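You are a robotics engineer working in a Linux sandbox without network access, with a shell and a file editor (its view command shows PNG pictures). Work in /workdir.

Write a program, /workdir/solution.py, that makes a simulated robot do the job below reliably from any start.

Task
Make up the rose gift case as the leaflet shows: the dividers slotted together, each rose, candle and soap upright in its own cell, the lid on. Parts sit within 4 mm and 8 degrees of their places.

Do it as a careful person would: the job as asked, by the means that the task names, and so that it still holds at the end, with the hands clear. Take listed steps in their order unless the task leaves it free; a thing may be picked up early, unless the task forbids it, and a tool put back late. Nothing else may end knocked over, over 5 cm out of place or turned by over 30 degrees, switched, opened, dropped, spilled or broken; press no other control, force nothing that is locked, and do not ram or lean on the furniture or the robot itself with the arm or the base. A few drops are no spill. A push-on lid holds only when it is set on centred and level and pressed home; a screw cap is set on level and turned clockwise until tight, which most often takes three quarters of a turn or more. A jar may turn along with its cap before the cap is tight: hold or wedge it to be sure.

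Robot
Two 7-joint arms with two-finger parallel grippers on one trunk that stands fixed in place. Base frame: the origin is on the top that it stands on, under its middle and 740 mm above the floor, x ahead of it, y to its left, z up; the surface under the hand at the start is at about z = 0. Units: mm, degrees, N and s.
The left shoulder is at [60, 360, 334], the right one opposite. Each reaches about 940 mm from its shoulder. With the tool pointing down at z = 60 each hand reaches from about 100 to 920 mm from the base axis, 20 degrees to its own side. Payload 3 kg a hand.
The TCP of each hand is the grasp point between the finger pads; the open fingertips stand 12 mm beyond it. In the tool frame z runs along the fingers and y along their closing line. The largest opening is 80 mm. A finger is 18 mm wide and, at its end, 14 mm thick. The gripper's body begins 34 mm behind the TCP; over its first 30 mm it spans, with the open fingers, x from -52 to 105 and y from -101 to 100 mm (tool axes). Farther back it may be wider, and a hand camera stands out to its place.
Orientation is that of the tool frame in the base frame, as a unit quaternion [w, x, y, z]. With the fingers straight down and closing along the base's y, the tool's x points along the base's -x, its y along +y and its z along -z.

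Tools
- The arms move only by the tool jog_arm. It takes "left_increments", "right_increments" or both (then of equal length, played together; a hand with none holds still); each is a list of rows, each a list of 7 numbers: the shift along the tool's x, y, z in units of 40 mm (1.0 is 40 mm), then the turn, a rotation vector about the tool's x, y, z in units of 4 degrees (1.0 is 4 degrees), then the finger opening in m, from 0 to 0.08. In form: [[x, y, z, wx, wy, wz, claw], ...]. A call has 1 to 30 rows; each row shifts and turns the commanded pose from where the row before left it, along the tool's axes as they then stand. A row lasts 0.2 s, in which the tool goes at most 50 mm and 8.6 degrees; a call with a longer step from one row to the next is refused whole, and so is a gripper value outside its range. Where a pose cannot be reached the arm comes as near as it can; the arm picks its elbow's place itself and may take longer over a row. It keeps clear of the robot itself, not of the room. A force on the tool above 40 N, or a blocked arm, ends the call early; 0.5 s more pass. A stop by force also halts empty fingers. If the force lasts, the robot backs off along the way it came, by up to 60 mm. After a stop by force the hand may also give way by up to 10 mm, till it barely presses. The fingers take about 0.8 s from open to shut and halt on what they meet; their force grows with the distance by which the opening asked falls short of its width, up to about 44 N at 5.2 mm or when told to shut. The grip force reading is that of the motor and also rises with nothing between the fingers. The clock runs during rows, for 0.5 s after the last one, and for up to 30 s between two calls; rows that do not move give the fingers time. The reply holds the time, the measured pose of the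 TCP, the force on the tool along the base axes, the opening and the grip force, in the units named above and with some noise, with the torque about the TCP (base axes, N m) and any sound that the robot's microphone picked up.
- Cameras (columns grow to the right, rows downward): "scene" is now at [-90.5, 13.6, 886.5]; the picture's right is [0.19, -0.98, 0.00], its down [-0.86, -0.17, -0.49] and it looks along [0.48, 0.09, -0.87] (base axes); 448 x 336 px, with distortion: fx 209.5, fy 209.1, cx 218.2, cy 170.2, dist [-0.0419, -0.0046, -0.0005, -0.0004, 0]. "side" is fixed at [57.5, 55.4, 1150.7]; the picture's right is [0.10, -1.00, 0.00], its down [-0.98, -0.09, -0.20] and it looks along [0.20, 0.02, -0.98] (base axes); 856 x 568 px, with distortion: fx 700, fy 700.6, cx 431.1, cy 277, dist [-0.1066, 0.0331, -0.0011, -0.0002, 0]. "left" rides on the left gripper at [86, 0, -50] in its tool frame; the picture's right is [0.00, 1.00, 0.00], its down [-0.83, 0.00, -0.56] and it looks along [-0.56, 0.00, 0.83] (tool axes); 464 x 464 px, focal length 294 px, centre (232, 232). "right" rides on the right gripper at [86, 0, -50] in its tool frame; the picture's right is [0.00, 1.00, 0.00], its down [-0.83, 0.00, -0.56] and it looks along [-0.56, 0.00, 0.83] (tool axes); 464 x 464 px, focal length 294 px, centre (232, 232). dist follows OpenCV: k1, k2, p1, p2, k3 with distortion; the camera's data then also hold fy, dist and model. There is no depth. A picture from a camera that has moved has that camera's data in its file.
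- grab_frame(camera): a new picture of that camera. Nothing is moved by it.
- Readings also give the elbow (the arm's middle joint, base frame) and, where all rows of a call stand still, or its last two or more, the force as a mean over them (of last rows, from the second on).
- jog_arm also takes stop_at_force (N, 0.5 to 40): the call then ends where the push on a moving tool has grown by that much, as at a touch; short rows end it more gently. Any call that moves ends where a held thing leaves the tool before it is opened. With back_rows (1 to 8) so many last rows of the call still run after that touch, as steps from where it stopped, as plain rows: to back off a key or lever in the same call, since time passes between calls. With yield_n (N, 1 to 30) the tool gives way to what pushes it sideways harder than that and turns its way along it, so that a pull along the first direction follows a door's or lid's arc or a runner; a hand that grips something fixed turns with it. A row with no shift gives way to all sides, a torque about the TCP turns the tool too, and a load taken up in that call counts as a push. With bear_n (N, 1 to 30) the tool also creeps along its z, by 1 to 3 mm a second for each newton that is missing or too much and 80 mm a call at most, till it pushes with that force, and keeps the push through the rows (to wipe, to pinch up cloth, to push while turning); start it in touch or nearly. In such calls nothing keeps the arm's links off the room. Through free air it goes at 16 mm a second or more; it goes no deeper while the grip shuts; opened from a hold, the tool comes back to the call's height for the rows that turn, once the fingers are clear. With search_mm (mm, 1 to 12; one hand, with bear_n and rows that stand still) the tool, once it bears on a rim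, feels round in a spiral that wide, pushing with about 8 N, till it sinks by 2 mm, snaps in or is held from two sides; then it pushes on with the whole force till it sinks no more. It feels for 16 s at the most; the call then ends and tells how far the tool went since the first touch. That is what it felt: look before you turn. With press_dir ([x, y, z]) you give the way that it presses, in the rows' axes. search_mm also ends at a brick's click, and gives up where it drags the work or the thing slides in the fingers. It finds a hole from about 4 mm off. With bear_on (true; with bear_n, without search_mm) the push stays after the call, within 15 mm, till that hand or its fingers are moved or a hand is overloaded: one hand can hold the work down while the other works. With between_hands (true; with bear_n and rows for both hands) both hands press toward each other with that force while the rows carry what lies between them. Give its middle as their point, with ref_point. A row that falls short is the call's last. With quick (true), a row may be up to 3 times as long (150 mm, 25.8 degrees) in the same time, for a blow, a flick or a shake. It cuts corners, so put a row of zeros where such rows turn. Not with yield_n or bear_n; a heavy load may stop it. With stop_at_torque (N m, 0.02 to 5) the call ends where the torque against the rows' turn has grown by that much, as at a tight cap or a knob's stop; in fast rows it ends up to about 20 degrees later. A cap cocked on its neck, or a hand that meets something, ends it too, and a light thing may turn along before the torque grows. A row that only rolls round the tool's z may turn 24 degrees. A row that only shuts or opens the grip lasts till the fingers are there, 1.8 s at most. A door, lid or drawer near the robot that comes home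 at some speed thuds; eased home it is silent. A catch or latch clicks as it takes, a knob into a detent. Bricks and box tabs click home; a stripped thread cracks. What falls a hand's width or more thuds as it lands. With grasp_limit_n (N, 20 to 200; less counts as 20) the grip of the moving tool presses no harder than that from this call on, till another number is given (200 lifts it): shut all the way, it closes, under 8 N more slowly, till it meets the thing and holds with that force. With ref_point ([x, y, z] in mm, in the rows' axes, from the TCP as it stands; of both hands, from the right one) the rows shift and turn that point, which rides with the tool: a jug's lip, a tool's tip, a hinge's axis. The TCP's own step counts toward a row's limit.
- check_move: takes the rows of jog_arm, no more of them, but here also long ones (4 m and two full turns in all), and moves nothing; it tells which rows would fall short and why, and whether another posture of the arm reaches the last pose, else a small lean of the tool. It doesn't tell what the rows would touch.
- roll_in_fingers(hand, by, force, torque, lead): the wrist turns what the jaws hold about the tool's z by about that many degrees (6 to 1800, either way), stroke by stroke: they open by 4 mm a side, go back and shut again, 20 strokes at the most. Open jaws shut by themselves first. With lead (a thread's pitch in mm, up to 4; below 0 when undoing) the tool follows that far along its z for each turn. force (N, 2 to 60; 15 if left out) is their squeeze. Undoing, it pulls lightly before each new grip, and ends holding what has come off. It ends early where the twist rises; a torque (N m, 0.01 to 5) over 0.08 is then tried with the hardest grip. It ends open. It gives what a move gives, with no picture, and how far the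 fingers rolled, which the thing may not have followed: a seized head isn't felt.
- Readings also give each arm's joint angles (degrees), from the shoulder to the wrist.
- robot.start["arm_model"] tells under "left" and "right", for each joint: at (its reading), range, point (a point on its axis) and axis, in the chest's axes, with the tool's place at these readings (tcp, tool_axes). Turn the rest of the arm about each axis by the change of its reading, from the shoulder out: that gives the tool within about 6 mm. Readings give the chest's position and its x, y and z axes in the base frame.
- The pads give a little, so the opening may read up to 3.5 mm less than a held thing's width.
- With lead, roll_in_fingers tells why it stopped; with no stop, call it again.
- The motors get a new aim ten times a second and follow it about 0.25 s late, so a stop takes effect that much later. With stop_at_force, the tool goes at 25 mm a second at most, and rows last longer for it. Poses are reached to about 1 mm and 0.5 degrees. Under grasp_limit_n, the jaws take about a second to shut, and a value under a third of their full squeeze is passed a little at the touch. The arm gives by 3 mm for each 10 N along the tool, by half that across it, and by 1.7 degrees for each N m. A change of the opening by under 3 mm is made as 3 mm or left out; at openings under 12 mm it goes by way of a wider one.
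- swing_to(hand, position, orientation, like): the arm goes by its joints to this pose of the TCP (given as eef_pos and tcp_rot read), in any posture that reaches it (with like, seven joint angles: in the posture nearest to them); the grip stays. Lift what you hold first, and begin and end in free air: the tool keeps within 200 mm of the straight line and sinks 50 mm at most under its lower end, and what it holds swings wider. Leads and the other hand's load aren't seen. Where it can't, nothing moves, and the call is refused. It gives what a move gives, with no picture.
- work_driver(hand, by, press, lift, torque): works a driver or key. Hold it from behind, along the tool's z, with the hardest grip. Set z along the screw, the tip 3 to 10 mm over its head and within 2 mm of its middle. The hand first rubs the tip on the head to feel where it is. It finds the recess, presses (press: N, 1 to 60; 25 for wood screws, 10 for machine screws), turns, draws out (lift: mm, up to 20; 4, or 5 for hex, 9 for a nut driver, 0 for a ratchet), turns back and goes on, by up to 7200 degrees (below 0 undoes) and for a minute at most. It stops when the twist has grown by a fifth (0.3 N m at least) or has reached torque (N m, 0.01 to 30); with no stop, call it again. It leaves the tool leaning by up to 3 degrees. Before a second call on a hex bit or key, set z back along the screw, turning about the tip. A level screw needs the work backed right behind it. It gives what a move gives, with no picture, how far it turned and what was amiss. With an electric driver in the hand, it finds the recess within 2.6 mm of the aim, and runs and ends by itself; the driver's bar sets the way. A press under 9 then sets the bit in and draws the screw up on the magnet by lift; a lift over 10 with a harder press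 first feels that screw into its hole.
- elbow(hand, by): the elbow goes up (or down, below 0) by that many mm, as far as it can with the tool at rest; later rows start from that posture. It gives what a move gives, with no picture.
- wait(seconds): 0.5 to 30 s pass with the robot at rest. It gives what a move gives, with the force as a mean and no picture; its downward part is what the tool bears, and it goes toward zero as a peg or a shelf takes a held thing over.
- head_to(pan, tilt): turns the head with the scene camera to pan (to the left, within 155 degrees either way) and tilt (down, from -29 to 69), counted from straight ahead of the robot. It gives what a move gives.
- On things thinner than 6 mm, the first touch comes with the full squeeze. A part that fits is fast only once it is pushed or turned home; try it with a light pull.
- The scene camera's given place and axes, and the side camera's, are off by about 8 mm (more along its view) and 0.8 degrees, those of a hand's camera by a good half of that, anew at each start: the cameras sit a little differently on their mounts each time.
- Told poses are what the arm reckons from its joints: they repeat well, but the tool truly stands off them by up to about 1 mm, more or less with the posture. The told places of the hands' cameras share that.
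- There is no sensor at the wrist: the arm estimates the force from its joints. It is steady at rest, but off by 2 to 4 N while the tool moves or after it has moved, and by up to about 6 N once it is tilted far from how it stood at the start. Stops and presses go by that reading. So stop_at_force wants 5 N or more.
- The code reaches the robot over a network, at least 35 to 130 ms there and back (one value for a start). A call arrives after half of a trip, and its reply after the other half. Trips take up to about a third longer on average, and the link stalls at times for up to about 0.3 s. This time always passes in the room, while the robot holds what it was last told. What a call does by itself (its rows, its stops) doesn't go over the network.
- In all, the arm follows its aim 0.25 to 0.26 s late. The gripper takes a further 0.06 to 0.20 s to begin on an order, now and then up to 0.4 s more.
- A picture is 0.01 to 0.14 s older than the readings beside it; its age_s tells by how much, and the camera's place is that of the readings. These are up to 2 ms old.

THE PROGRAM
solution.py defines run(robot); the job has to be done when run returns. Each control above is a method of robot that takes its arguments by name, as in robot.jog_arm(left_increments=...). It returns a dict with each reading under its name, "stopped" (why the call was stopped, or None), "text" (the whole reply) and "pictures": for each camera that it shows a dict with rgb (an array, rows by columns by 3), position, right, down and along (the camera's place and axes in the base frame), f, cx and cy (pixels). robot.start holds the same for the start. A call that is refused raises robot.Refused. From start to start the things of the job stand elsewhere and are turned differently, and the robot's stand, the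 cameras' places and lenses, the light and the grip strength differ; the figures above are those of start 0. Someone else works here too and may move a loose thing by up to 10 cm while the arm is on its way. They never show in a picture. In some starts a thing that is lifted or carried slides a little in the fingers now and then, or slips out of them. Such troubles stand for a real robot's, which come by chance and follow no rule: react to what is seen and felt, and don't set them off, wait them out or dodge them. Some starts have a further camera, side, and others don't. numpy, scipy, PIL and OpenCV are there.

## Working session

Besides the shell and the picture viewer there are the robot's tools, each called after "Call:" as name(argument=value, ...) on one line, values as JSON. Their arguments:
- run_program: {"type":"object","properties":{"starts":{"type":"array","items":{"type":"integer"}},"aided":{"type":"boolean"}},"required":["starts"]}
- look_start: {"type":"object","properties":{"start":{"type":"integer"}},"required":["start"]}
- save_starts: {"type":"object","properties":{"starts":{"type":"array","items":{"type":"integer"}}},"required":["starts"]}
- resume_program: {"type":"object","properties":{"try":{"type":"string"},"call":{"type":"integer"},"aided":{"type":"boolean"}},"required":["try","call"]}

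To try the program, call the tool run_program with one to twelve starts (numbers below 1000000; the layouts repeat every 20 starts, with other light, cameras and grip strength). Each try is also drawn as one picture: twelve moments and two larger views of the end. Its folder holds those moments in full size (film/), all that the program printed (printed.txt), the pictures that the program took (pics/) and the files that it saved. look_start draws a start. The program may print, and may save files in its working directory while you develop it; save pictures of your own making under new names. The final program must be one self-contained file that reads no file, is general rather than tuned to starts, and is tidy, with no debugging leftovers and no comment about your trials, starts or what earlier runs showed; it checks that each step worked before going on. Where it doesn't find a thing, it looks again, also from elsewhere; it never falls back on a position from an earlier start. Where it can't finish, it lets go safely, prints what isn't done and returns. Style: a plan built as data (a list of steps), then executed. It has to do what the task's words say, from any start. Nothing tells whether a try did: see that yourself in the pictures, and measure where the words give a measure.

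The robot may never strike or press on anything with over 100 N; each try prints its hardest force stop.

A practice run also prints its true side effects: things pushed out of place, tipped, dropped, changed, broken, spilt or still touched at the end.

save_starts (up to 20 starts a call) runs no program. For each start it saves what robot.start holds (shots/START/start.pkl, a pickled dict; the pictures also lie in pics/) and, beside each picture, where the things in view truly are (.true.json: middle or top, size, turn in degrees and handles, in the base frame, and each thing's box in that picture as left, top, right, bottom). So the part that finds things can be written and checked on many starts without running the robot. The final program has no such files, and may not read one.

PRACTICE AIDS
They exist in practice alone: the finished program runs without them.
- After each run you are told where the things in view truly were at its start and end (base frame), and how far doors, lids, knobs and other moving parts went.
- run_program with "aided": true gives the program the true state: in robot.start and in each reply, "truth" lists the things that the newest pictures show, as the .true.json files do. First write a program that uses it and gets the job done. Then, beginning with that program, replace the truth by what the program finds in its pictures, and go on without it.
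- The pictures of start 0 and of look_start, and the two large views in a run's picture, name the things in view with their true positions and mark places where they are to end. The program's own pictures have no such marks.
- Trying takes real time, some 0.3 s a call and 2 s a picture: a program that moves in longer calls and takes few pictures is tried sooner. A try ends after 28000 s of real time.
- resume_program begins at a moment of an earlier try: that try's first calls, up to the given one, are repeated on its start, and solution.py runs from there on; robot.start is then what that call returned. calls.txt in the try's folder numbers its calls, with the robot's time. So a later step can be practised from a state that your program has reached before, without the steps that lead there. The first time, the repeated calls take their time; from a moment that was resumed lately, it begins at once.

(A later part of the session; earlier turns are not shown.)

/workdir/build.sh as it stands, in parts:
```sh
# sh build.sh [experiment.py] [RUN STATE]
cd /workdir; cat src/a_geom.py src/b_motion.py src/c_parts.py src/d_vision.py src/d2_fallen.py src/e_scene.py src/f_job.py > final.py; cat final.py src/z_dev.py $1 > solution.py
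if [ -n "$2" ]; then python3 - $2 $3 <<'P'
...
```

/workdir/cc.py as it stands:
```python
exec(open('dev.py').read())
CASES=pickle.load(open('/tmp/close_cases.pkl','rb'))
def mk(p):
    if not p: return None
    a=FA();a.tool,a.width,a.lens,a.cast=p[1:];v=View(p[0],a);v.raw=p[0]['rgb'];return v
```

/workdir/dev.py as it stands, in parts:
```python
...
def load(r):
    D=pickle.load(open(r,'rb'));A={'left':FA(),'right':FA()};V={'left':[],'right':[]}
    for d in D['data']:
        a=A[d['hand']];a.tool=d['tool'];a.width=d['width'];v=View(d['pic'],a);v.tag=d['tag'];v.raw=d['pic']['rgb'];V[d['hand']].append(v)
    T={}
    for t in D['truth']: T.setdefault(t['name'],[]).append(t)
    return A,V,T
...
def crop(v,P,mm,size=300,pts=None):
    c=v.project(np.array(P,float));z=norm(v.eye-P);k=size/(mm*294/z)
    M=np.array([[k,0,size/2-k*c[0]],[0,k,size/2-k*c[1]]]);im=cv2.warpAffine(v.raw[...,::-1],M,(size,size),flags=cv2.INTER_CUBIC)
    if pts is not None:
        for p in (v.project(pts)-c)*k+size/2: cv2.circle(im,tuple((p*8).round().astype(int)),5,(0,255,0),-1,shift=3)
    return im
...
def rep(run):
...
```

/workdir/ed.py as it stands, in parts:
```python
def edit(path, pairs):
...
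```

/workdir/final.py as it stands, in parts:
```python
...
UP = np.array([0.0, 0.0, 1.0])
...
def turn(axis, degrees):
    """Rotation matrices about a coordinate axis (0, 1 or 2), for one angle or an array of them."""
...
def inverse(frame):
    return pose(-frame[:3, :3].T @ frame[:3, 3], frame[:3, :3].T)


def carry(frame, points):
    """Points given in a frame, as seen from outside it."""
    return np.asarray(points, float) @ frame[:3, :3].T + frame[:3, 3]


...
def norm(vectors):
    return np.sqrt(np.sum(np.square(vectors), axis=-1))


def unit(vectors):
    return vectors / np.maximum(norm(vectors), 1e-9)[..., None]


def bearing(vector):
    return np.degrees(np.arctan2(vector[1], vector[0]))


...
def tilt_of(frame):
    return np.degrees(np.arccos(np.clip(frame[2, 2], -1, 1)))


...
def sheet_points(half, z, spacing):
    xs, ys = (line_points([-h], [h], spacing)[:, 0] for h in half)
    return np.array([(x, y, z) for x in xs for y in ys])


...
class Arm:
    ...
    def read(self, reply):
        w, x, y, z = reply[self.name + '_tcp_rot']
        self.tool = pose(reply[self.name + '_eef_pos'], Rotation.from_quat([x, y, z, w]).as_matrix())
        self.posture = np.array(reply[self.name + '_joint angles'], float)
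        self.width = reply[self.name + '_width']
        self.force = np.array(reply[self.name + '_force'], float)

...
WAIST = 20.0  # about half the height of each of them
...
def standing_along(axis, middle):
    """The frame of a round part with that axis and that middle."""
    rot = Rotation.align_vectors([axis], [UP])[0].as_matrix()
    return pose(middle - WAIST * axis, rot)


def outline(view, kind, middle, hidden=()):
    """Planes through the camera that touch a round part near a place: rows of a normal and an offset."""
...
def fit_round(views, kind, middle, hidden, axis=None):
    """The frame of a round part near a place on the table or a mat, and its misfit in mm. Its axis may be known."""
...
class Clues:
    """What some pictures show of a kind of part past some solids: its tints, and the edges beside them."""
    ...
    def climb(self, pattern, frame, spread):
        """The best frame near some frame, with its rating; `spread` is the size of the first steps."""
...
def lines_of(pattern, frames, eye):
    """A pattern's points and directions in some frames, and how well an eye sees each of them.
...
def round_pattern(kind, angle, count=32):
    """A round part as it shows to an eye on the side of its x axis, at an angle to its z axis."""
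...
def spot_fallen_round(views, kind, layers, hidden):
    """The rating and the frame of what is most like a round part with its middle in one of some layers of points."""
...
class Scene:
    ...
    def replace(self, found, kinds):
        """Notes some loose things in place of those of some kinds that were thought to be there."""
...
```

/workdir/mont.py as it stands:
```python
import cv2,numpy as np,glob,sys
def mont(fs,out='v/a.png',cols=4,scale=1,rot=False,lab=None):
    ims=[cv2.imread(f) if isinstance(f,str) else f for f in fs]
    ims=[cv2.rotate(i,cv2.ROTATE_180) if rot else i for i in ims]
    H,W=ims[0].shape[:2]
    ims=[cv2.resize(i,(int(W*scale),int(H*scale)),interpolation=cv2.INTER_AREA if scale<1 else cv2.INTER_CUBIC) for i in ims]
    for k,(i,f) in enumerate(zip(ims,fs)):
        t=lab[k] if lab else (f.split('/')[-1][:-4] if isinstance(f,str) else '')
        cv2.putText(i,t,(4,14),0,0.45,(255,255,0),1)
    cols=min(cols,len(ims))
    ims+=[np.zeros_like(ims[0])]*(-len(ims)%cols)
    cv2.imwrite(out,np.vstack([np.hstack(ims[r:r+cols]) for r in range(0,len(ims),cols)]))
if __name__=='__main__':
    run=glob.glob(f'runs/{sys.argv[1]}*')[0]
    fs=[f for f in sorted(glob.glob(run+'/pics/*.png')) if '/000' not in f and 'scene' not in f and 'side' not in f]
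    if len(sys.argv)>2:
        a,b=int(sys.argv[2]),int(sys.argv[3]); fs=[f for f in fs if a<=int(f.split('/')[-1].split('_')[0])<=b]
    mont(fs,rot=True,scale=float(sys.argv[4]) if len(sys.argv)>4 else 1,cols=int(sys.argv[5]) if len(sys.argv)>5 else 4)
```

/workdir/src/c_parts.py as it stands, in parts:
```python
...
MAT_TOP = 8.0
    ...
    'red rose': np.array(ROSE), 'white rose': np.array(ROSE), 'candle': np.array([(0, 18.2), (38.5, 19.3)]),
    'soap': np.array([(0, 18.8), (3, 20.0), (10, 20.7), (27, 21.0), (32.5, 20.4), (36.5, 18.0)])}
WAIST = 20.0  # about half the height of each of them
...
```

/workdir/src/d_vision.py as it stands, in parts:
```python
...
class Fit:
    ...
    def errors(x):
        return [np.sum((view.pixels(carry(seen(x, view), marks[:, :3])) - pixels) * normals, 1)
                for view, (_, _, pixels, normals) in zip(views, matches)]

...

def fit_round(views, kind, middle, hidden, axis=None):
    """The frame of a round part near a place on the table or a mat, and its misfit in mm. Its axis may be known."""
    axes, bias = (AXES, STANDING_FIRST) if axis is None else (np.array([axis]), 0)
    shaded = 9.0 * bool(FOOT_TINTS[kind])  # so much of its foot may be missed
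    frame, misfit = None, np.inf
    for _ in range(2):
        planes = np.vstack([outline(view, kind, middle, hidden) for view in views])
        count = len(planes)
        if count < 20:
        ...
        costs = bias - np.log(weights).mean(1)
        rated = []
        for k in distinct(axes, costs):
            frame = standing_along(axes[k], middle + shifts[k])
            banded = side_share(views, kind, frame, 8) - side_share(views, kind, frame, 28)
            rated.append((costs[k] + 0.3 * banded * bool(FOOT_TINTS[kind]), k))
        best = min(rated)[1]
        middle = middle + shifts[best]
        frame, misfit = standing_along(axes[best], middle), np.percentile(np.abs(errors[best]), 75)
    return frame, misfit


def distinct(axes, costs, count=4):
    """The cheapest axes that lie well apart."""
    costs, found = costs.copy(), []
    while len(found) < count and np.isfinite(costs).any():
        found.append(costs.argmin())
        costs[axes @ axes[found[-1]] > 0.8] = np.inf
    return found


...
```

View /workdir/v/a.png

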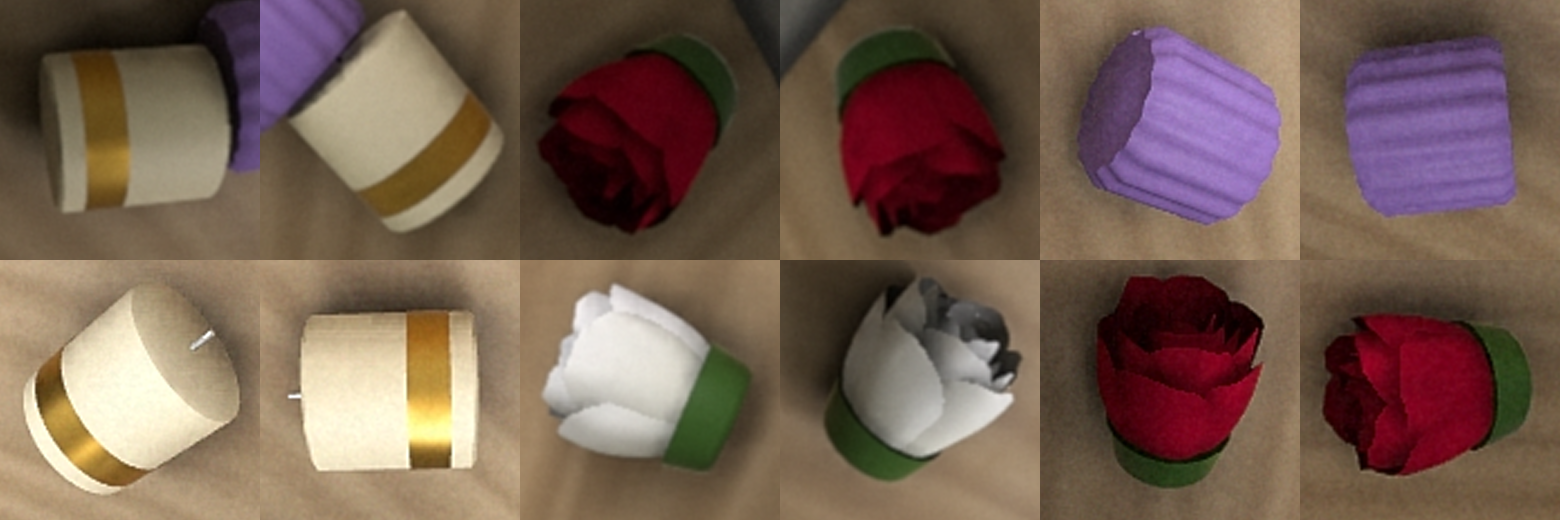

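```bash
cd /workdir; for f in runs/0{10,11,12,13,14,15,16,17,18,19,22}_*/log.txt; do awk -v f=$f '/^hold/{k=$3" "$4; hl=NR} /^gripped/{g=$2;n++} /TROUBLE.*(left the tool|slipped out)/{print f, k, g, "grip#"n, substr($0,1,70); print "     ", substr(prev,1,150)} /##/{prev=$0}' $f; done | cut -c6-200; grep -A12 "hold right soap" runs/022_start0/log.txt | cut -c1-170
```

```text
012_start13/log.txt short divider 2.7 grip#4 TROUBLE the right arm stopped in row 4 (right hand): the held thing le
   ## 223 jog_a r 300.1 [ 169.7 -225.5   89.4] [-20  42  77 160 -53  90  22] 4 F [ 0.6 -0.5 -0.9] w 0.0 stopped in row 4 (right hand): the held thing l
012_start13/log.txt red rose 39.5 grip#15 TROUBLE the left arm stopped in row 29 (left hand): the held thing lef
   ## 620 jog_a l 863.1 [ 390.3 -191.3   98.7] [ 16  42  38 118 132  34   2] 29 F [0.1 0.1 1. ] w 22.4 stopped in row 29 (left hand): the held thing le
017_start11/log.txt soap [ 39.5 grip#18 TROUBLE the right arm stopped in row 4 (right hand): the held thing le
   ## 649 jog_a r 921.5 [ 509.9 -282.8  106.9] [  8  14   1 137   5  42   5] 4 F [-1.3 -0.1 -1.1] w 26.0 stopped in row 4 (right hand): the held thing 
018_start11/log.txt lid [393.3 21.6 grip#3 TROUBLE the left arm stopped in row 7 (left hand): the held thing left
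   ## 156 jog_a l 210.6 [445.3 376.4 135.3] [ 76 -24 -86 156 -46  36 -56] 13 F [-1.5  0.3 -0.7] w 0.0 stopped in row 7 (left hand): the held thing left
018_start9/log.txt soap [ 27.2 grip#7 TROUBLE the soap has slipped out
   ## 304 jog_a r 398.2 [ 437.8 -144.3  109.6] [ 131  -29 -108  146  -51   36   66] 4 F [-0.2 -0.3 -3.3] w 0.0  
019_start16/log.txt red rose 40.3 grip#21 TROUBLE the red rose has slipped out 
   ## 825 jog_a r 1163.2 [405.7 -12.4 104.8] [ 55  14  -9 139   5  26  26] 4 F [ 0.3 -2.2  0.2] w 0.0  
019_start16/log.txt red rose 42.9 grip#22 TROUBLE the right arm stopped in row 2 (right hand): the held thing le
   ## 959 jog_a r 1427.5 [401.9  -1.8  52.9] [ 39  23   7 137  -6  21 -11] 2 F [ 0.8 -2.5 -0.6] w 38.9 stopped in row 2 (right hand): the held thing le
019_start16/log.txt red rose 41.1 grip#23 TROUBLE the red rose has slipped out 
   ## 997 jog_a r 1502.0 [398.3  -0.7 104.6] [ 40  15   6 139  -4  26 -86] 4 F [-0.6 -1.   0.6] w 0.0  
019_start16/log.txt red rose 35.9 grip#24 TROUBLE the right arm stopped in row 2 (right hand): the held thing le
   ## 1028 jog_a r 1565.5 [404.2   4.3  56.5] [  39   23    6  136   -6   22 -189] 2 F [ 1.  -3.5  1.6] w 8.1 stopped in row 2 (right hand): the held t
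019_start16/log.txt red rose 42.9 grip#25 TROUBLE the red rose has slipped out 
   ## 1062 jog_a r 1639.0 [397.6   3.2 104.3] [ 36  16  10 138  -5  28   5] 4 F [-1.4 -1.8  0.3] w 0.0  
019_start16/log.txt red rose 37.4 grip#26 TROUBLE the left arm stopped in row 2 (left hand): the held thing left
   ## 1108 jog_a l 1707.2 [390.    7.2  56.4] [ 42  21   4 140  -4  19 -70] 2 F [ 1.7  1.4 -0.3] w 25.5 stopped in row 2 (left hand): the held thing le
019_start17/log.txt soap [325.1 39.8 grip#9 TROUBLE the left arm stopped in row 4 (left hand): the held thing left
   ## 393 jog_a l 518.3 [325.3  52.8 106.7] [ 39   4  10 155  -2  21 -70] 4 F [ 2.5 -0.1 -0.8] w 27.9 stopped in row 4 (left hand): the held thing left
019_start17/log.txt soap [ 40.1 grip#11 TROUBLE the right arm stopped in row 5 (right hand): the held thing le
   ## 464 jog_a r 628.9 [ 436.6 -130.9  107.5] [ 74  11 -40 148  17  24   0] 14 F [ 0.4 -0.2 -2.3] w 22.1 stopped in row 5 (right hand): the held thing
019_start18/log.txt candle [345. 27.2 grip#6 TROUBLE the left arm stopped in row 2 (left hand): the held thing left
   ## 270 jog_a l 390.2 [345.1  38.6  56.4] [ 44  16   3 150  -4  14 -24] 2 F [ 1.8  0.  -2.5] w 17.0 stopped in row 2 (left hand): the held thing left
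019_start18/log.txt candle [415.6 31.0 grip#9 TROUBLE the right arm stopped in row 2 (right hand): the held thing le
   ## 656 jog_a r 991.8 [412.9 181.   51. ] [ 58  46   3  92 -21  57  -1] 2 F [ 0.2  1.  -1.3] w 16.6 stopped in row 2 (right hand): the held thing lef
022_start0/log.txt soap [ 39.9 grip#1 TROUBLE the right arm stopped in row 22 (right hand): the held thing l
   ## 86 jog_a r 116.0 [ 479.3 -487.9  109.5] [  21    9  -29  154 -136   41  -10] 22 F [1.8 1.4 1.8] w 28.8 stopped in row 22 (right hand): the held t
022_start0/log.txt soap [ 40.1 grip#2 TROUBLE the right arm stopped in row 5 (right hand): the held thing le
   ## 106 jog_a r 149.7 [ 478.  -245.   109.8] [ 14  10   4 143 -24  40  24] 22 F [0.3 1.6 1.7] w 34.9 stopped in row 5 (right hand): the held thing le
hold right soap [ 456.9 -111.2   28. ] [ 0.  0. 39.] 180.0 165.0 [ 37.3  11.4  -4.9 143.7   2.3  25.   45.4]
  ## 73 jog_a r 96.6 [ 513.1 -106.3  237.8] [ 36  13  -7 113   3  74 -38] 2 F [0.2 1.  1.1] w 56.1  
  ## 74 swing r 99.4 [ 456.5 -111.8  107. ] [ 38  12  -5 144   2  25  46] 0 F [1.7 0.5 1.5] w 56.1  
  pic 18 <genexpr>/prepare/_exp/take
round (array([-0.1,  0.7, -0.8]), np.float64(0.9241433430628101), np.float32(0.9890966))
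  ## 78 jog_a r 101.4 [ 456.4 -111.   103.9] [ 37  12  -5 144   3  24  45] 1 F [ 1.1 -0.5  2.2] w 56.1  
  ## 79 jog_a r 104.4 [ 457.2 -109.8   46. ] [ 36  22  -3 142   5  16  44] 12 F [0.4 0.1 1.8] w 56.1  
  ## 80 jog_a r 105.2 [ 456.1 -111.1   47. ] [ 37  21  -4 142   4  17  44] 1 F [ 0.3 -0.3  0.8] w 56.1  
  ## 81 jog_a r 105.9 [ 457.3 -110.8   46.9] [ 37  21  -4 142   4  16  44] 1 F [ 0.5  0.1 -0.1] w 56.1  
  ## 82 jog_a r 107.9 [ 457.3 -110.7   46.9] [ 37  21  -4 142   4  16  44] 2 F [0.5 0.1 0. ] w 39.9  
gripped 39.9
  ## 83 jog_a r 108.8 [ 457.5 -110.8   59.1] [ 37  19  -4 142   4  18  44] 2 F [-0.5  0.  -0.6] w 39.9  
  ## 84 jog_a r 110.2 [ 457.3 -110.2  109.1] [ 38  11  -6 144   2  25  46] 4 F [ 0.8  0.1 -0.5] w 39.9  
--
hold right soap [ 477.9 -175.8   28. ] [ 0.  0. 39.] 180.0 165.0 [ 23.4  10.    0.3 145.9  -0.1  24.1  38.9]
  ## 94 jog_a r 135.2 [ 509.5 -102.8  229.8] [ 21  17  13 109 -13  81  19] 2 F [ 0.8 -0.9  1.5] w 55.6  
  ## 96 jog_a r 137.2 [ 477.3 -176.7  108.1] [ 15  10   8 146  -4  24  41] 7 F [0.2 0.  1.4] w 55.6  
  pic 21 <genexpr>/prepare/_exp/take
round (array([ 0.1,  0.3, -0.7]), np.float64(0.5294859735301971), np.float32(0.9925491))
  ## 99 jog_a r 139.2 [ 477.1 -176.8  104.4] [ 15  10   8 146  -4  24  42] 1 F [0.  0.7 1.9] w 55.6  
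  ## 100 jog_a r 142.2 [ 477.8 -176.3   47.4] [ 17  20   5 144  -8  16  44] 12 F [ 0.2 -0.7  2. ] w 55.6  
  ## 101 jog_a r 143.0 [ 477.8 -175.8   46.9] [ 17  20   5 144  -8  16  44] 1 F [ 0.4 -0.2  1.9] w 55.6  
  ## 102 jog_a r 144.9 [ 477.8 -175.8   47. ] [ 16  20   6 144  -7  16  44] 2 F [ 0.  -0.5  1.7] w 40.1  
gripped 40.1
  ## 103 jog_a r 145.9 [ 477.3 -175.9   58.4] [ 16  18   6 145  -6  17  43] 2 F [0.3 0.  0. ] w 40.1  
  ## 104 jog_a r 147.2 [ 477.9 -175.   109.1] [ 15  10   9 146  -3  24  41] 4 F [ 0.6 -0.1 -0.5] w 39.7  
  ## 106 jog_a r 149.7 [ 478.  -245.   109.8] [ 14  10   4 143 -24  40  24] 22 F [0.3 1.6 1.7] w 34.9 stopped in row 5 (right hand): the held thing left the tool; the comawk: fatal: cannot open file `runs/011_*/log.txt' for reading: No such file or directory
```

```bash
cd /workdir; cat > t48.py <<'E'
exec(open('dev.py').read())
R=rep('022_start15');c=np.array([417,611,21.]);ims=[]
pattern = np.array([round_pattern('soap', angle) for angle in range(0, 181, 4)])
vs=R[23:26];cl=Clues(vs,'soap',[])
for s in (1,-1):
    rt,f=cl.climb(pattern,standing_along(unit(s*np.array([.7,-.7,0])),c),[2.5,2.5,2.5,9,9,0]);print(rt,carry(f,WAIST*UP),f[:3,2])
    for v in vs: ims.append(crop(v,c,60,480,lines_of(pattern,f[None],v.eye)[0][0][:32]))
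mont(ims,cols=3)
E
python3 t48.py
```

```text
0.8525394260883332 [417.74 608.99  21.39] [ 0.68 -0.73 -0.02]
0.8515001833438873 [415.15 612.    21.34] [-0.69  0.73  0.01]
```

View /workdir/v/a.png

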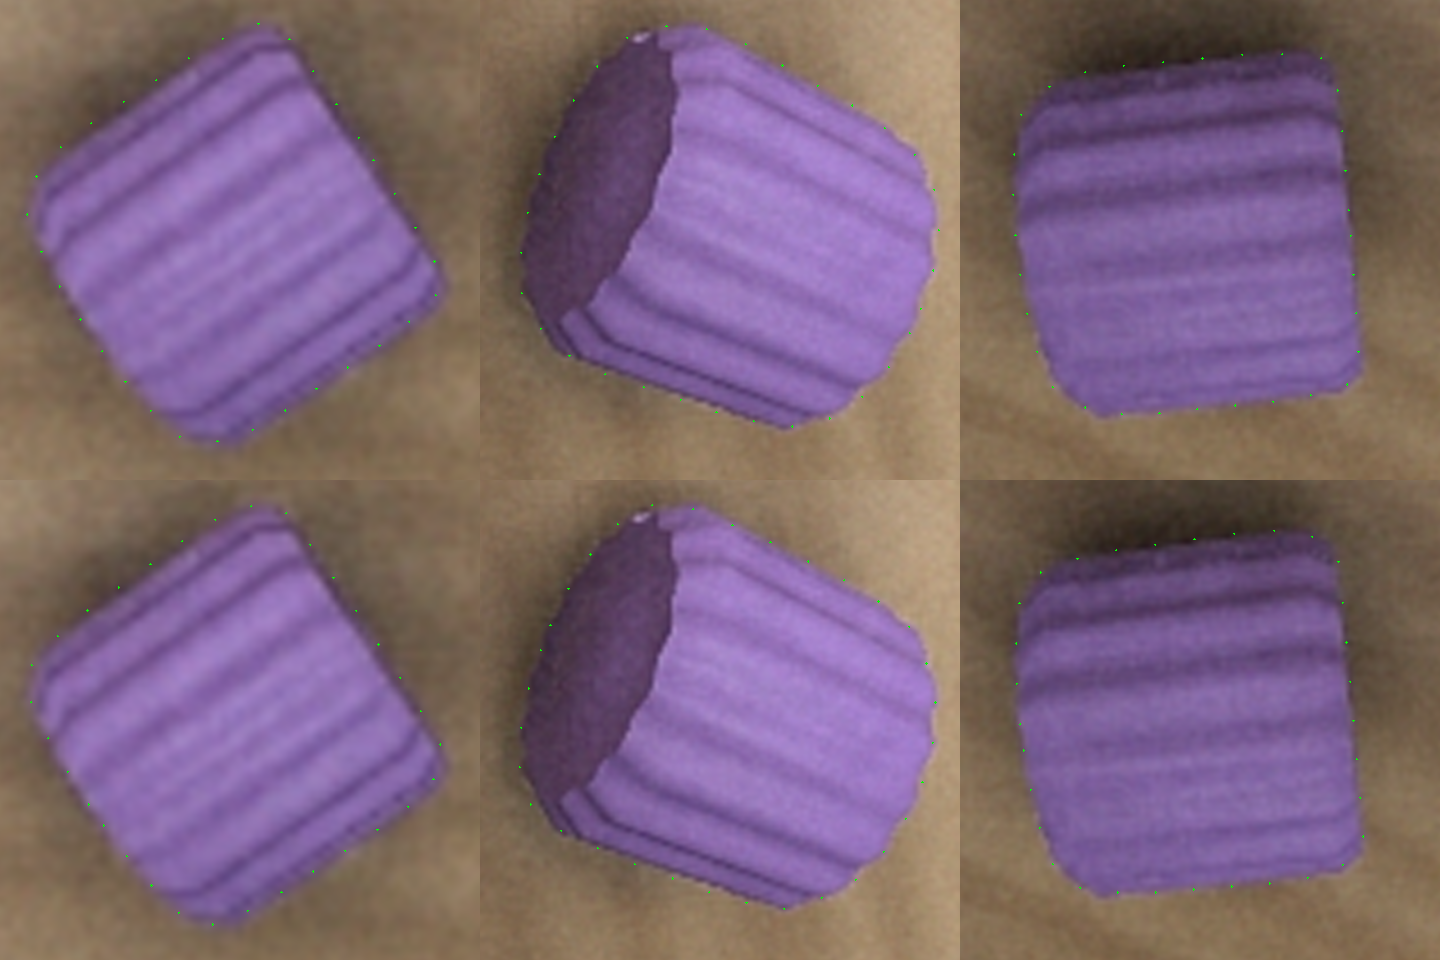

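```bash
cd /workdir; for d in runs/01[2-9]_*; do f=$d/log.txt; [ -f $f ] || continue; echo -n "$d: "; awk '/^hold/{k=substr($3,1,2)} /^lowered/{s=$0; gsub(/[\[\]]/," ",s); n=split(s,a," "); printf "%s%.0f ", k, a[n]}' $f; echo; done
```

```text
runs/012_start11: lo7 lo1 
runs/012_start13: lo1 lo2 sh0 sh0 ca-0 ca0 so-0 so2 wh0 re1 re0 re-0 re0 li-0 
runs/012_start15: lo0 lo-0 sh1 sh1 ca-1 ca-0 so-0 so-0 wh-0 re-0 re0 re-0 re-0 li0 
runs/012_start4: lo1 lo0 sh0 sh0 ca0 ca2 so-0 so2 wh0 re0 re-0 re-0 re0 li16 
runs/013_start0: 
runs/013_start3: 
runs/013_start6: 
runs/013_start7: 
runs/014_start12: lo1 lo22 lo2 sh-0 sh1 so0 
runs/014_start3: lo-0 lo-0 so0 re-0 re0 
runs/014_start6: lo0 lo0 sh1 sh0 so0 re7 
runs/015_start3: sh1 
runs/016_start3: lo13 lo0 lo1 sh1 sh0 
runs/016_start7: lo26 lo26 lo25 lo26 lo25 lo26 lo25 lo25 lo25 lo25 lo25 lo25 lo25 lo25 lo25 lo25 lo25 lo25 
runs/017_start10: lo-0 lo1 sh1 sh-0 ca-0 ca0 ca-0 so-0 so0 wh-0 re0 re-0 re0 re1 li-0 
runs/017_start11: lo1 lo12 lo9 lo-0 sh4 sh3 sh29 sh30 sh29 sh0 sh1 ca1 ca1 so1 so-0 wh0 re-1 re0 re-0 re-0 re-0 li-0 
runs/017_start12: lo0 lo3 sh0 sh0 ca0 ca0 so1 so-0 wh0 re-0 re0 re-1 re0 re0 li-0 
runs/017_start8: lo-0 lo9 sh1 sh0 ca-0 ca0 so0 so0 wh0 wh0 re1 re0 re-0 re-0 re1 re0 re0 li0 
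runs/018_start1: lo1 lo1 sh-0 sh0 ca0 ca-0 so0 so2 wh0 re0 re0 re1 re-0 li-1 
runs/018_start11: lo1 
runs/018_start14: lo1 lo-0 sh0 sh0 ca0 ca0 so0 so-0 wh0 re0 re1 re-0 re-0 li-0 
runs/018_start2: lo0 lo0 sh0 sh-0 ca0 ca0 so1 so1 wh0 re0 re-0 re-0 re1 li-1 
runs/018_start5: lo1 lo-1 sh0 sh0 ca0 ca-1 so-0 so0 wh-0 re0 re-0 re1 re-0 li-0 
runs/018_start9: lo1 lo1 sh0 sh-0 ca0 ca0 so-0 so-0 wh-0 re-0 re-0 re1 re0 li-0 
runs/019_start16: lo0 lo1 sh0 sh1 ca0 ca-0 so-0 so1 wh-0 re0 re0 re-0 re1 
runs/019_start17: lo-0 lo-0 sh2 sh16 sh15 sh15 sh-0 ca0 ca0 so-0 so-0 wh-0 re1 re0 re0 re-0 re0 li-1 
runs/019_start18: lo23 lo-0 lo0 sh-0 sh0 ca-0 
runs/019_start19: lo0 lo-0 sh0 sh0 ca-0 
```

```bash
cd /workdir; cat > t49.py <<'E'
exec(open('dev.py').read())
import os
NM={'candle':'votive candle','soap':'round soap','red rose':'rose bloom','white rose':'rose bloom','lid':'clear case lid','long divider':'long divider','short divider':'short divider'}
CZ={'candle':20,'soap':18.5,'red rose':21,'white rose':21,'lid':39.5,'long divider':13,'short divider':13}
for r in sorted(os.listdir('runs')):
    if not os.path.exists(f'runs/{r}/data.pkl') or r<'012': continue
    D=pickle.load(open(f'runs/{r}/data.pkl','rb'))['data'];out=[];n=0
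    for k,d in enumerate(D):
        if d['held'] and d['truth'] and ('measure_hold' in d['tag'] or 'put down' in d['tag']):
            kind,hold=d['held'];f=d['tool']@inverse(hold);m=carry(f,CZ[kind]*UP)
            T=[t for t in d['truth'] if t['name']==NM[kind]]
            if not T: continue
            t=min(T,key=lambda t:norm(np.array(t['centre'])-m));e=d['tool'][:3,:3].T@(np.array(t['centre'])-m);n+=1
            if norm(e)>2.6 or abs(t['tilt']-tilt_of(f))>4: out.append(f"{k}:{kind[:5]}{e.round().astype(int)}t{t['tilt']-round(tilt_of(f))}")
    print(r,n,' '.join(out))
E
python3 t49.py
```

```text
012_start11 6 27:long [-1  0  7]t0 37:long [ 0 -1  4]t4 43:short[ 7  0 23]t15
012_start13 15 98:red r[0 0 0]t15
012_start15 15 41:short[3 1 0]t0
012_start4 20 74:candl[0 0 3]t2
013_start0 0 
013_start3 0 
013_start6 0 
013_start7 0 
014_start12 11 26:long [0 0 6]t7 42:short[ 6 -1 20]t10 43:short[ 9  0 25]t14
014_start3 8 
014_start6 6 
015_start3 2 
016_start3 7 30:long [ 0  0 -9]t0
016_start7 14 57:long [-5  0  0]t0 108:long [-9 -1  1]t0 127:long [-10  -1   2]t1
017_start10 17 58:candl[0 0 7]t14
017_start11 30 23:lid[ 2 -1 -2]t1 67:short[ 8  0 22]t17 68:short[-4  1  4]t2 115:white[ 0  0 -3]t0
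017_start12 23 22:lid[-4  0  5]t2 26:long [-1  0  6]t4 47:short[4 0 9]t2 48:short[4 0 9]t2 49:short[3 0 8]t2 50:short[4 0 8]t2 51:short[4 0 8]t2 52:short[4 0 8]t1
017_start8 31 176:red r[2 0 1]t8
018_start1 20 109:red r[ 0 -1  1]t-7 115:red r[ 0  1 -1]t6
018_start11 2 
018_start14 16 
018_start2 15 96:red r[1 1 0]t8
018_start5 15 
018_start9 15 76:white[1 0 1]t5
019_start16 17 77:white[-1  0  1]t8
019_start17 21 31:short[0 0 4]t2 37:short[0 1 8]t3 38:short[-4  1  0]t7 106:white[-1  0  1]t8
019_start18 6 
019_start19 7 
020_start0 0 
020_start15 0 
021_start0 0 
021_start15 0 
022_start0 0 
022_start15 0 
```

```bash
cd /workdir; for d in runs/01[2-9]_* runs/022*; do f=$d/log.txt; [ -f $f ] || continue; awk -v d=$d '/^hold/{k=$3} /^gripped/{if(k=="soap"){on=1; printf "%s:", d}} on&&/ w /{for(i=1;i<=NF;i++) if($i=="w") printf " %s", $(i+1)} on&&/^(lowered|TROUBLE|left|EXP)/{on=0; print " ", substr($0,1,50)}' $f; done | cut -c6-
```

```text
012_start13: 39.9 39.9 39.9 39.9 39.9 39.9 39.9 39.9  lowered [-0.6  1.7  2.3] [-0.3  0.5 -0.3]
012_start13: 39.9 39.9 39.9 39.9 39.9 39.9 39.9 39.9  lowered [0.7 0.  0.3] [ 0.6 -0.1  1.8]
012_start15: 39.8 39.8 39.8 39.8 39.8 39.8 39.8 39.8  lowered [-0.4 -0.3 -0.3] [ 0.  -0.5 -0.1]
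012_start15: 40.1 40.1 40.1 40.1 40.1 40.1 40.1 40.1  lowered [0.1 0.8 0. ] [-0.2 -0.1 -0.3]
012_start4: 40.1 40.1 40.1 40.1 40.1 40.1 40.1 40.1  lowered [ 1.  -0.5  0.7] [-1.1  0.4 -0.5]
012_start4: 39.8 39.8 39.8 39.8 39.8 39.8 39.8 39.8  lowered [0.2 0.2 6.5] [0.5 0.2 1.9]
014_start12: 40.1 40.1 50.0 0.0  TROUBLE injected drop
014_start12: 40.1 40.1 39.8 39.8 39.8 39.8 39.8 39.8  lowered [-1.8  1.3  1.4] [0.1 0.2 0.1]
014_start3: 39.5 39.5 39.5 39.5 39.5 39.5 39.5 39.5  lowered [ 2.6  0.4 -1.3] [ 0.2 -0.4  0.2]
014_start3: 39.8 39.8 49.8 0.0  TROUBLE injected drop
014_start6: 39.5 39.5 39.5 39.5 39.5 39.5 39.5 39.5  lowered [0.4 1.1 1. ] [0.3 1.4 0.4]
014_start6: 39.2 39.2 49.3 0.0  TROUBLE injected drop
017_start10: 39.7 39.7 39.7 39.7 39.7 39.7 39.7 39.7  lowered [ 0.3 -0.3  0.2] [ 0.1 -0.1 -0.2]
017_start10: 39.0 39.0 39.0 39.0 39.0 39.0 39.0 39.0  lowered [-0.8  0.1  0. ] [-0.1  0.3  0.4]
017_start11: 39.8 39.8 39.8 39.8 39.8 39.8 39.8 39.8  lowered [-0.1  0.6  0.2] [ 0.5 -0.   0.7]
017_start11: 39.5 26.0  TROUBLE the right arm stopped in row 4 (right hand
017_start11: 39.8 39.8 39.8 39.8 39.8 39.8 39.5 39.5  lowered [-1.4  0.3  0.1] [ 0.7  0.2 -0.1]
017_start12: 39.8 39.8 39.8 39.8 39.8 39.8 39.8 39.8  lowered [ 0.3 -1.1  0.7] [-0.3  0.1  0.7]
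017_start12: 40.1 40.1 40.1 40.1 40.1 40.1 40.1  lowered [-2.7  0.7  0.2] [ 0.3 -0.1 -0. ]
017_start8: 39.5 39.5 39.5 39.5 39.5 39.5 39.5 39.5  lowered [0.9 0.5 1. ] [-0.5 -0.2  0.2]
017_start8: 39.5 39.5 39.5 39.5 39.5 39.5 39.5 39.5  lowered [0.2 0.3 1.4] [-0.2 -0.8  0. ]
018_start1: 39.8 39.8 39.8 39.8 39.8 39.8 39.8 39.8  lowered [ 1.1 -0.1  0.6] [0.1 0.1 0.2]
018_start1: 39.8 39.8 39.8 39.8 39.8 39.8 39.8 39.8  lowered [ 1.  -0.5  3.4] [ 0.7 -0.7  1.6]
018_start14: 39.3 39.3 39.3 39.3 39.3 39.3 39.3 39.3  lowered [-1.4 -0.3 -0.2] [ 0.7 -0.   0.5]
018_start14: 39.7 39.7 39.7 39.7 39.7 39.7 39.7 39.7  lowered [ 0.7  0.7 -1. ] [ 0.5 -0.5 -0.3]
018_start2: 39.4 39.4 39.4 39.4 39.4 39.4 39.4 39.4  lowered [0.  0.8 0.3] [ 0.5 -0.4  1.1]
018_start2: 39.4 39.4 39.4 39.3 39.3 39.3 39.3 39.3  lowered [0.1 1.  1. ] [ 0.  -0.5  0.7]
018_start5: 39.8 39.8 39.8 39.8 39.8 39.8 39.8 39.6  lowered [-0.1 -0.4 -0.4] [-0.6 -0.2 -0.2]
018_start5: 40.0 40.0 40.0 40.0 40.0 40.0 40.0 40.0  lowered [-0.1 -0.4 -0.9] [-0.5  1.1  0.2]
018_start9: 3.5 0.0  TROUBLE the soap has slipped out
018_start9: 40.0 40.0 40.0 40.0 40.0 40.0  lowered [-1.2  0.8  0.3] [ 0.3  0.5 -0.1]
018_start9: 40.0 40.0 40.0 40.0 40.0 40.0 40.0 40.0  lowered [-0.1  1.4  2.4] [ 0.3  0.2 -0.2]
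019_start16: 40.0 40.0 40.0 40.0 40.0 40.0 40.0 40.0  lowered [-1.1 -0.7  0.4] [ 0.3  0.4 -0.3]
019_start16: 40.0 40.0 40.0 40.0 40.0 40.0 40.0  lowered [-1.6 -1.4  2.9] [-0.2  0.2  0.6]
019_start17: 40.1 40.1 40.1 40.1 50.0 0.0  TROUBLE injected drop 
019_start17: 39.8 27.9  TROUBLE the left arm stopped in row 4 (left hand):
019_start17: 40.1 40.1 39.8 39.8 39.8 39.8 39.8 39.8 39.8  left 2.6
019_start17: 40.1 40.1 22.1  TROUBLE the right arm stopped in row 5 (right hand
019_start17: 39.8 39.8 39.8 39.8 39.8 39.8 39.8 39.8  lowered [-0.9  1.1 -0.5] [-0.6 -0.2 -0.1]
019_start17: 40.1 40.1 40.1 50.0 0.3  TROUBLE injected drop 
019_start17: 40.1 40.1 40.1 40.1 40.1 40.1 40.1 40.1  lowered [-2.3 -0.7  1.5] [ 0.1 -0.2 -0.2]
022_start0: 39.9 39.9 28.8  TROUBLE the right arm stopped in row 22 (right han
022_start0: 40.1 39.7 34.9  TROUBLE the right arm stopped in row 5 (right hand
022_start15: 39.4 39.4 39.4 39.4 39.4 63.6 63.6  EXP soap 90 [411.6 625.2  20. ] [ 0.7 -0.7  0. ]
```

```bash
cd /workdir; cat > t45.py <<'E'
exec(open('cc.py').read())
from scipy.optimize import least_squares
G=[]
for r,k,kind,f0,c,tilt,vs,hid,nxt in CASES:
    if kind!='soap': continue
    vs=[mk(v) for v in vs[-2:]+[nxt]*bool(nxt)];m=carry(f0,WAIST*UP)
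    f,mis=fit_round(vs,kind,m,hid)
    pl=np.vstack([outline(v,kind,c,hid) for v in vs])
    a=f[:3,2]
    if a[2]<0:a=-a
    if tilt: a=turn(2,bearing(a))@turn(1,tilt)@UP
    G.append((pl,a,c,vs,hid))
R=rep('022_start15');c=np.array([416.5,610.5,21.]);vs=R[24:26]
for _ in range(4): G.append((np.vstack([outline(v,'soap',c) for v in vs]),unit(np.array([.68,-.73,0])),c,vs,[]))
def prof(x): return np.array([(0,x[0]),(x[1],x[2]),(x[3],x[4]),(x[5],x[6])])
def res(x):
    h,p=prof(x).T;out=[]
    for (pl,a,c,*_),d in zip(G,x[7:].reshape(-1,3)):
        cs=pl[:,:3]@a
        sup=((h-18.5)*cs[:,None]+p*np.sqrt(1-cs[:,None]**2)).max(1)
        out+=list(pl[:,3]-pl[:,:3]@(c+d)-sup);out+=list(.5*d)
    return np.r_[out]
x=np.r_[19,2,21,32.5,21,36.5,17.5,np.zeros(3*len(G))]
o=least_squares(res,x,loss='soft_l1',f_scale=0.5)
print(prof(o.x),np.median(abs(o.fun)))
h,p=prof(o.x).T
for pl,a,c,vs,hid in G[:-3]:
    out=[]
    for s in (1,-1):
        def r2(d):
            ax=unit(s*a+d[3:]*.01);cs=pl[:,:3]@ax
            return np.r_[pl[:,3]-pl[:,:3]@(c+d[:3])-((h-18.5)*cs[:,None]+p*np.sqrt(1-cs[:,None]**2)).max(1),.1*d[3:]]
        q=least_squares(r2,np.zeros(6),loss='soft_l1',f_scale=0.5);out.append(q.cost/len(pl))
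    print(a,np.array(out)*100)
E
python3 t45.py
```

```text
[[ 0.   17.9 ]
 [ 2.41 20.01]
 [31.66 20.52]
 [36.4  17.59]] 0.2556539631356003
[0.37 0.05 0.93] [5.93 8.11]
[0.27 0.04 0.96] [4.87 6.48]
[ 0.39 -0.03  0.92] [5.26 7.75]
[0. 0. 1.] [7.25 9.62]
[-0.02  0.36  0.93] [1.74 3.07]
[0. 0. 1.] [12.34 14.51]
[0. 0. 1.] [7.66 9.09]
[-0.02  0.34  0.94] [ 9.82 11.82]
[0. 0. 1.] [ 9.54 10.31]
[0. 0. 1.] [6.46 8.19]
[0. 0. 1.] [6.75 7.2 ]
[0. 0. 1.] [10.74 11.8 ]
[ 0.68 -0.73  0.  ] [1.82 3.17]
```

```bash
cd /workdir; cat > e1.py <<'E'
exec(open('ed.py').read())
edit('src/c_parts.py',[("np.array([(0, 18.8), (3, 20.0), (10, 20.7), (27, 21.0), (32.5, 20.4), (36.5, 18.0)])}","np.array([(0, 17.9), (2.4, 20.1), (31.7, 20.7), (36.4, 17.6)])}")])
E
python3 e1.py; cat > t50.py <<'E'
exec(open('cc.py').read())
_s=open('src/d_vision.py').read();_s=_s[_s.index('def fit_round'):_s.index('def distinct')].replace("np.percentile(np.abs(errors[best]), 75)","(np.percentile(np.abs(errors[best]), 75),costs[best],np.abs(errors[best]).mean())");exec(_s)
C=[(kind,carry(f0,WAIST*UP),tilt,[mk(v) for v in vs],hid) for r,k,kind,f0,c,tilt,vs,hid,nxt in CASES if kind=='soap']
R=rep('022_start15');C.append(('soap',np.array([416.5,610.5,21.]),90,R[23:26],[]))
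for kind,m,tilt,vs,hid in C:
    layers = [m * (1, 1, 0) + sheet_points((8, 8), z + WAIST, 4) for z in (0, MAT_TOP)]
    rt,f=spot_fallen_round(vs,kind,layers,hid);a=f[:3,2]*np.sign(f[:3,2]@(.3,-.3,1))
    print(tilt,round(tilt_of(f)),round(rt,2),[np.array(fit_round(vs,kind,carry(f,WAIST*UP),hid,s*a)[1]) for s in (1,-1)],[np.array(fit_round(vs[1:],kind,carry(f,WAIST*UP),hid,s*a)[1]) for s in (1,-1)])
E
python3 t50.py
```

```text
22 21 0.82 [array([0.5 , 0.17, 0.36]), array([0.56, 0.18, 0.38])] [array([0.39, 0.1 , 0.27]), array([0.5 , 0.16, 0.36])]
16 16 0.79 [array([0.49, 0.16, 0.36]), array([0.59, 0.21, 0.43])] [array([0.41, 0.13, 0.3 ]), array([0.53, 0.18, 0.39])]
23 21 0.8 [array([0.4 , 0.13, 0.3 ]), array([0.53, 0.19, 0.39])] [array([0.36, 0.11, 0.27]), array([0.44, 0.16, 0.33])]
0 1 0.77 [array([0.79, 0.31, 0.54]), array([1.01, 0.4 , 0.64])] [array([0.64, 0.29, 0.5 ]), array([0.88, 0.4 , 0.64])]
21 159 0.77 [array([0.48, 0.13, 0.31]), array([0.52, 0.15, 0.34])] [array([0.19, 0.04, 0.16]), array([0.43, 0.12, 0.3 ])]
0 2 0.77 [array([1.13, 0.44, 0.67]), array([1.31, 0.54, 0.8 ])] [array([0.89, 0.35, 0.57]), array([0.94, 0.39, 0.63])]
0 1 0.8 [array([0.43, 0.12, 0.28]), array([0.51, 0.16, 0.35])] [array([0.46, 0.13, 0.3 ]), array([0.56, 0.2 , 0.39])]
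20 16 0.78 [array([0.63, 0.22, 0.43]), array([0.8 , 0.29, 0.52])] [array([0.72, 0.27, 0.49]), array([0.79, 0.35, 0.6 ])]
0 178 0.74 [array([0.89, 0.36, 0.59]), array([0.88, 0.36, 0.58])] [array([0.75, 0.33, 0.57]), array([0.71, 0.32, 0.55])]
0 1 0.76 [array([0.65, 0.24, 0.46]), array([0.77, 0.35, 0.6 ])] [array([0.55, 0.19, 0.41]), array([0.62, 0.26, 0.48])]
0 1 0.81 [array([0.35, 0.09, 0.25]), array([0.57, 0.18, 0.38])] [array([0.31, 0.07, 0.23]), array([0.37, 0.1 , 0.26])]
0 1 0.81 [array([0.44, 0.12, 0.3 ]), array([0.6, 0.2, 0.4])] [array([0.27, 0.06, 0.2 ]), array([0.39, 0.11, 0.28])]
90 90 0.86 [array([0.37, 0.1 , 0.27]), array([0.5 , 0.13, 0.32])] [array([0.37, 0.08, 0.25]), array([0.42, 0.1 , 0.28])]
```

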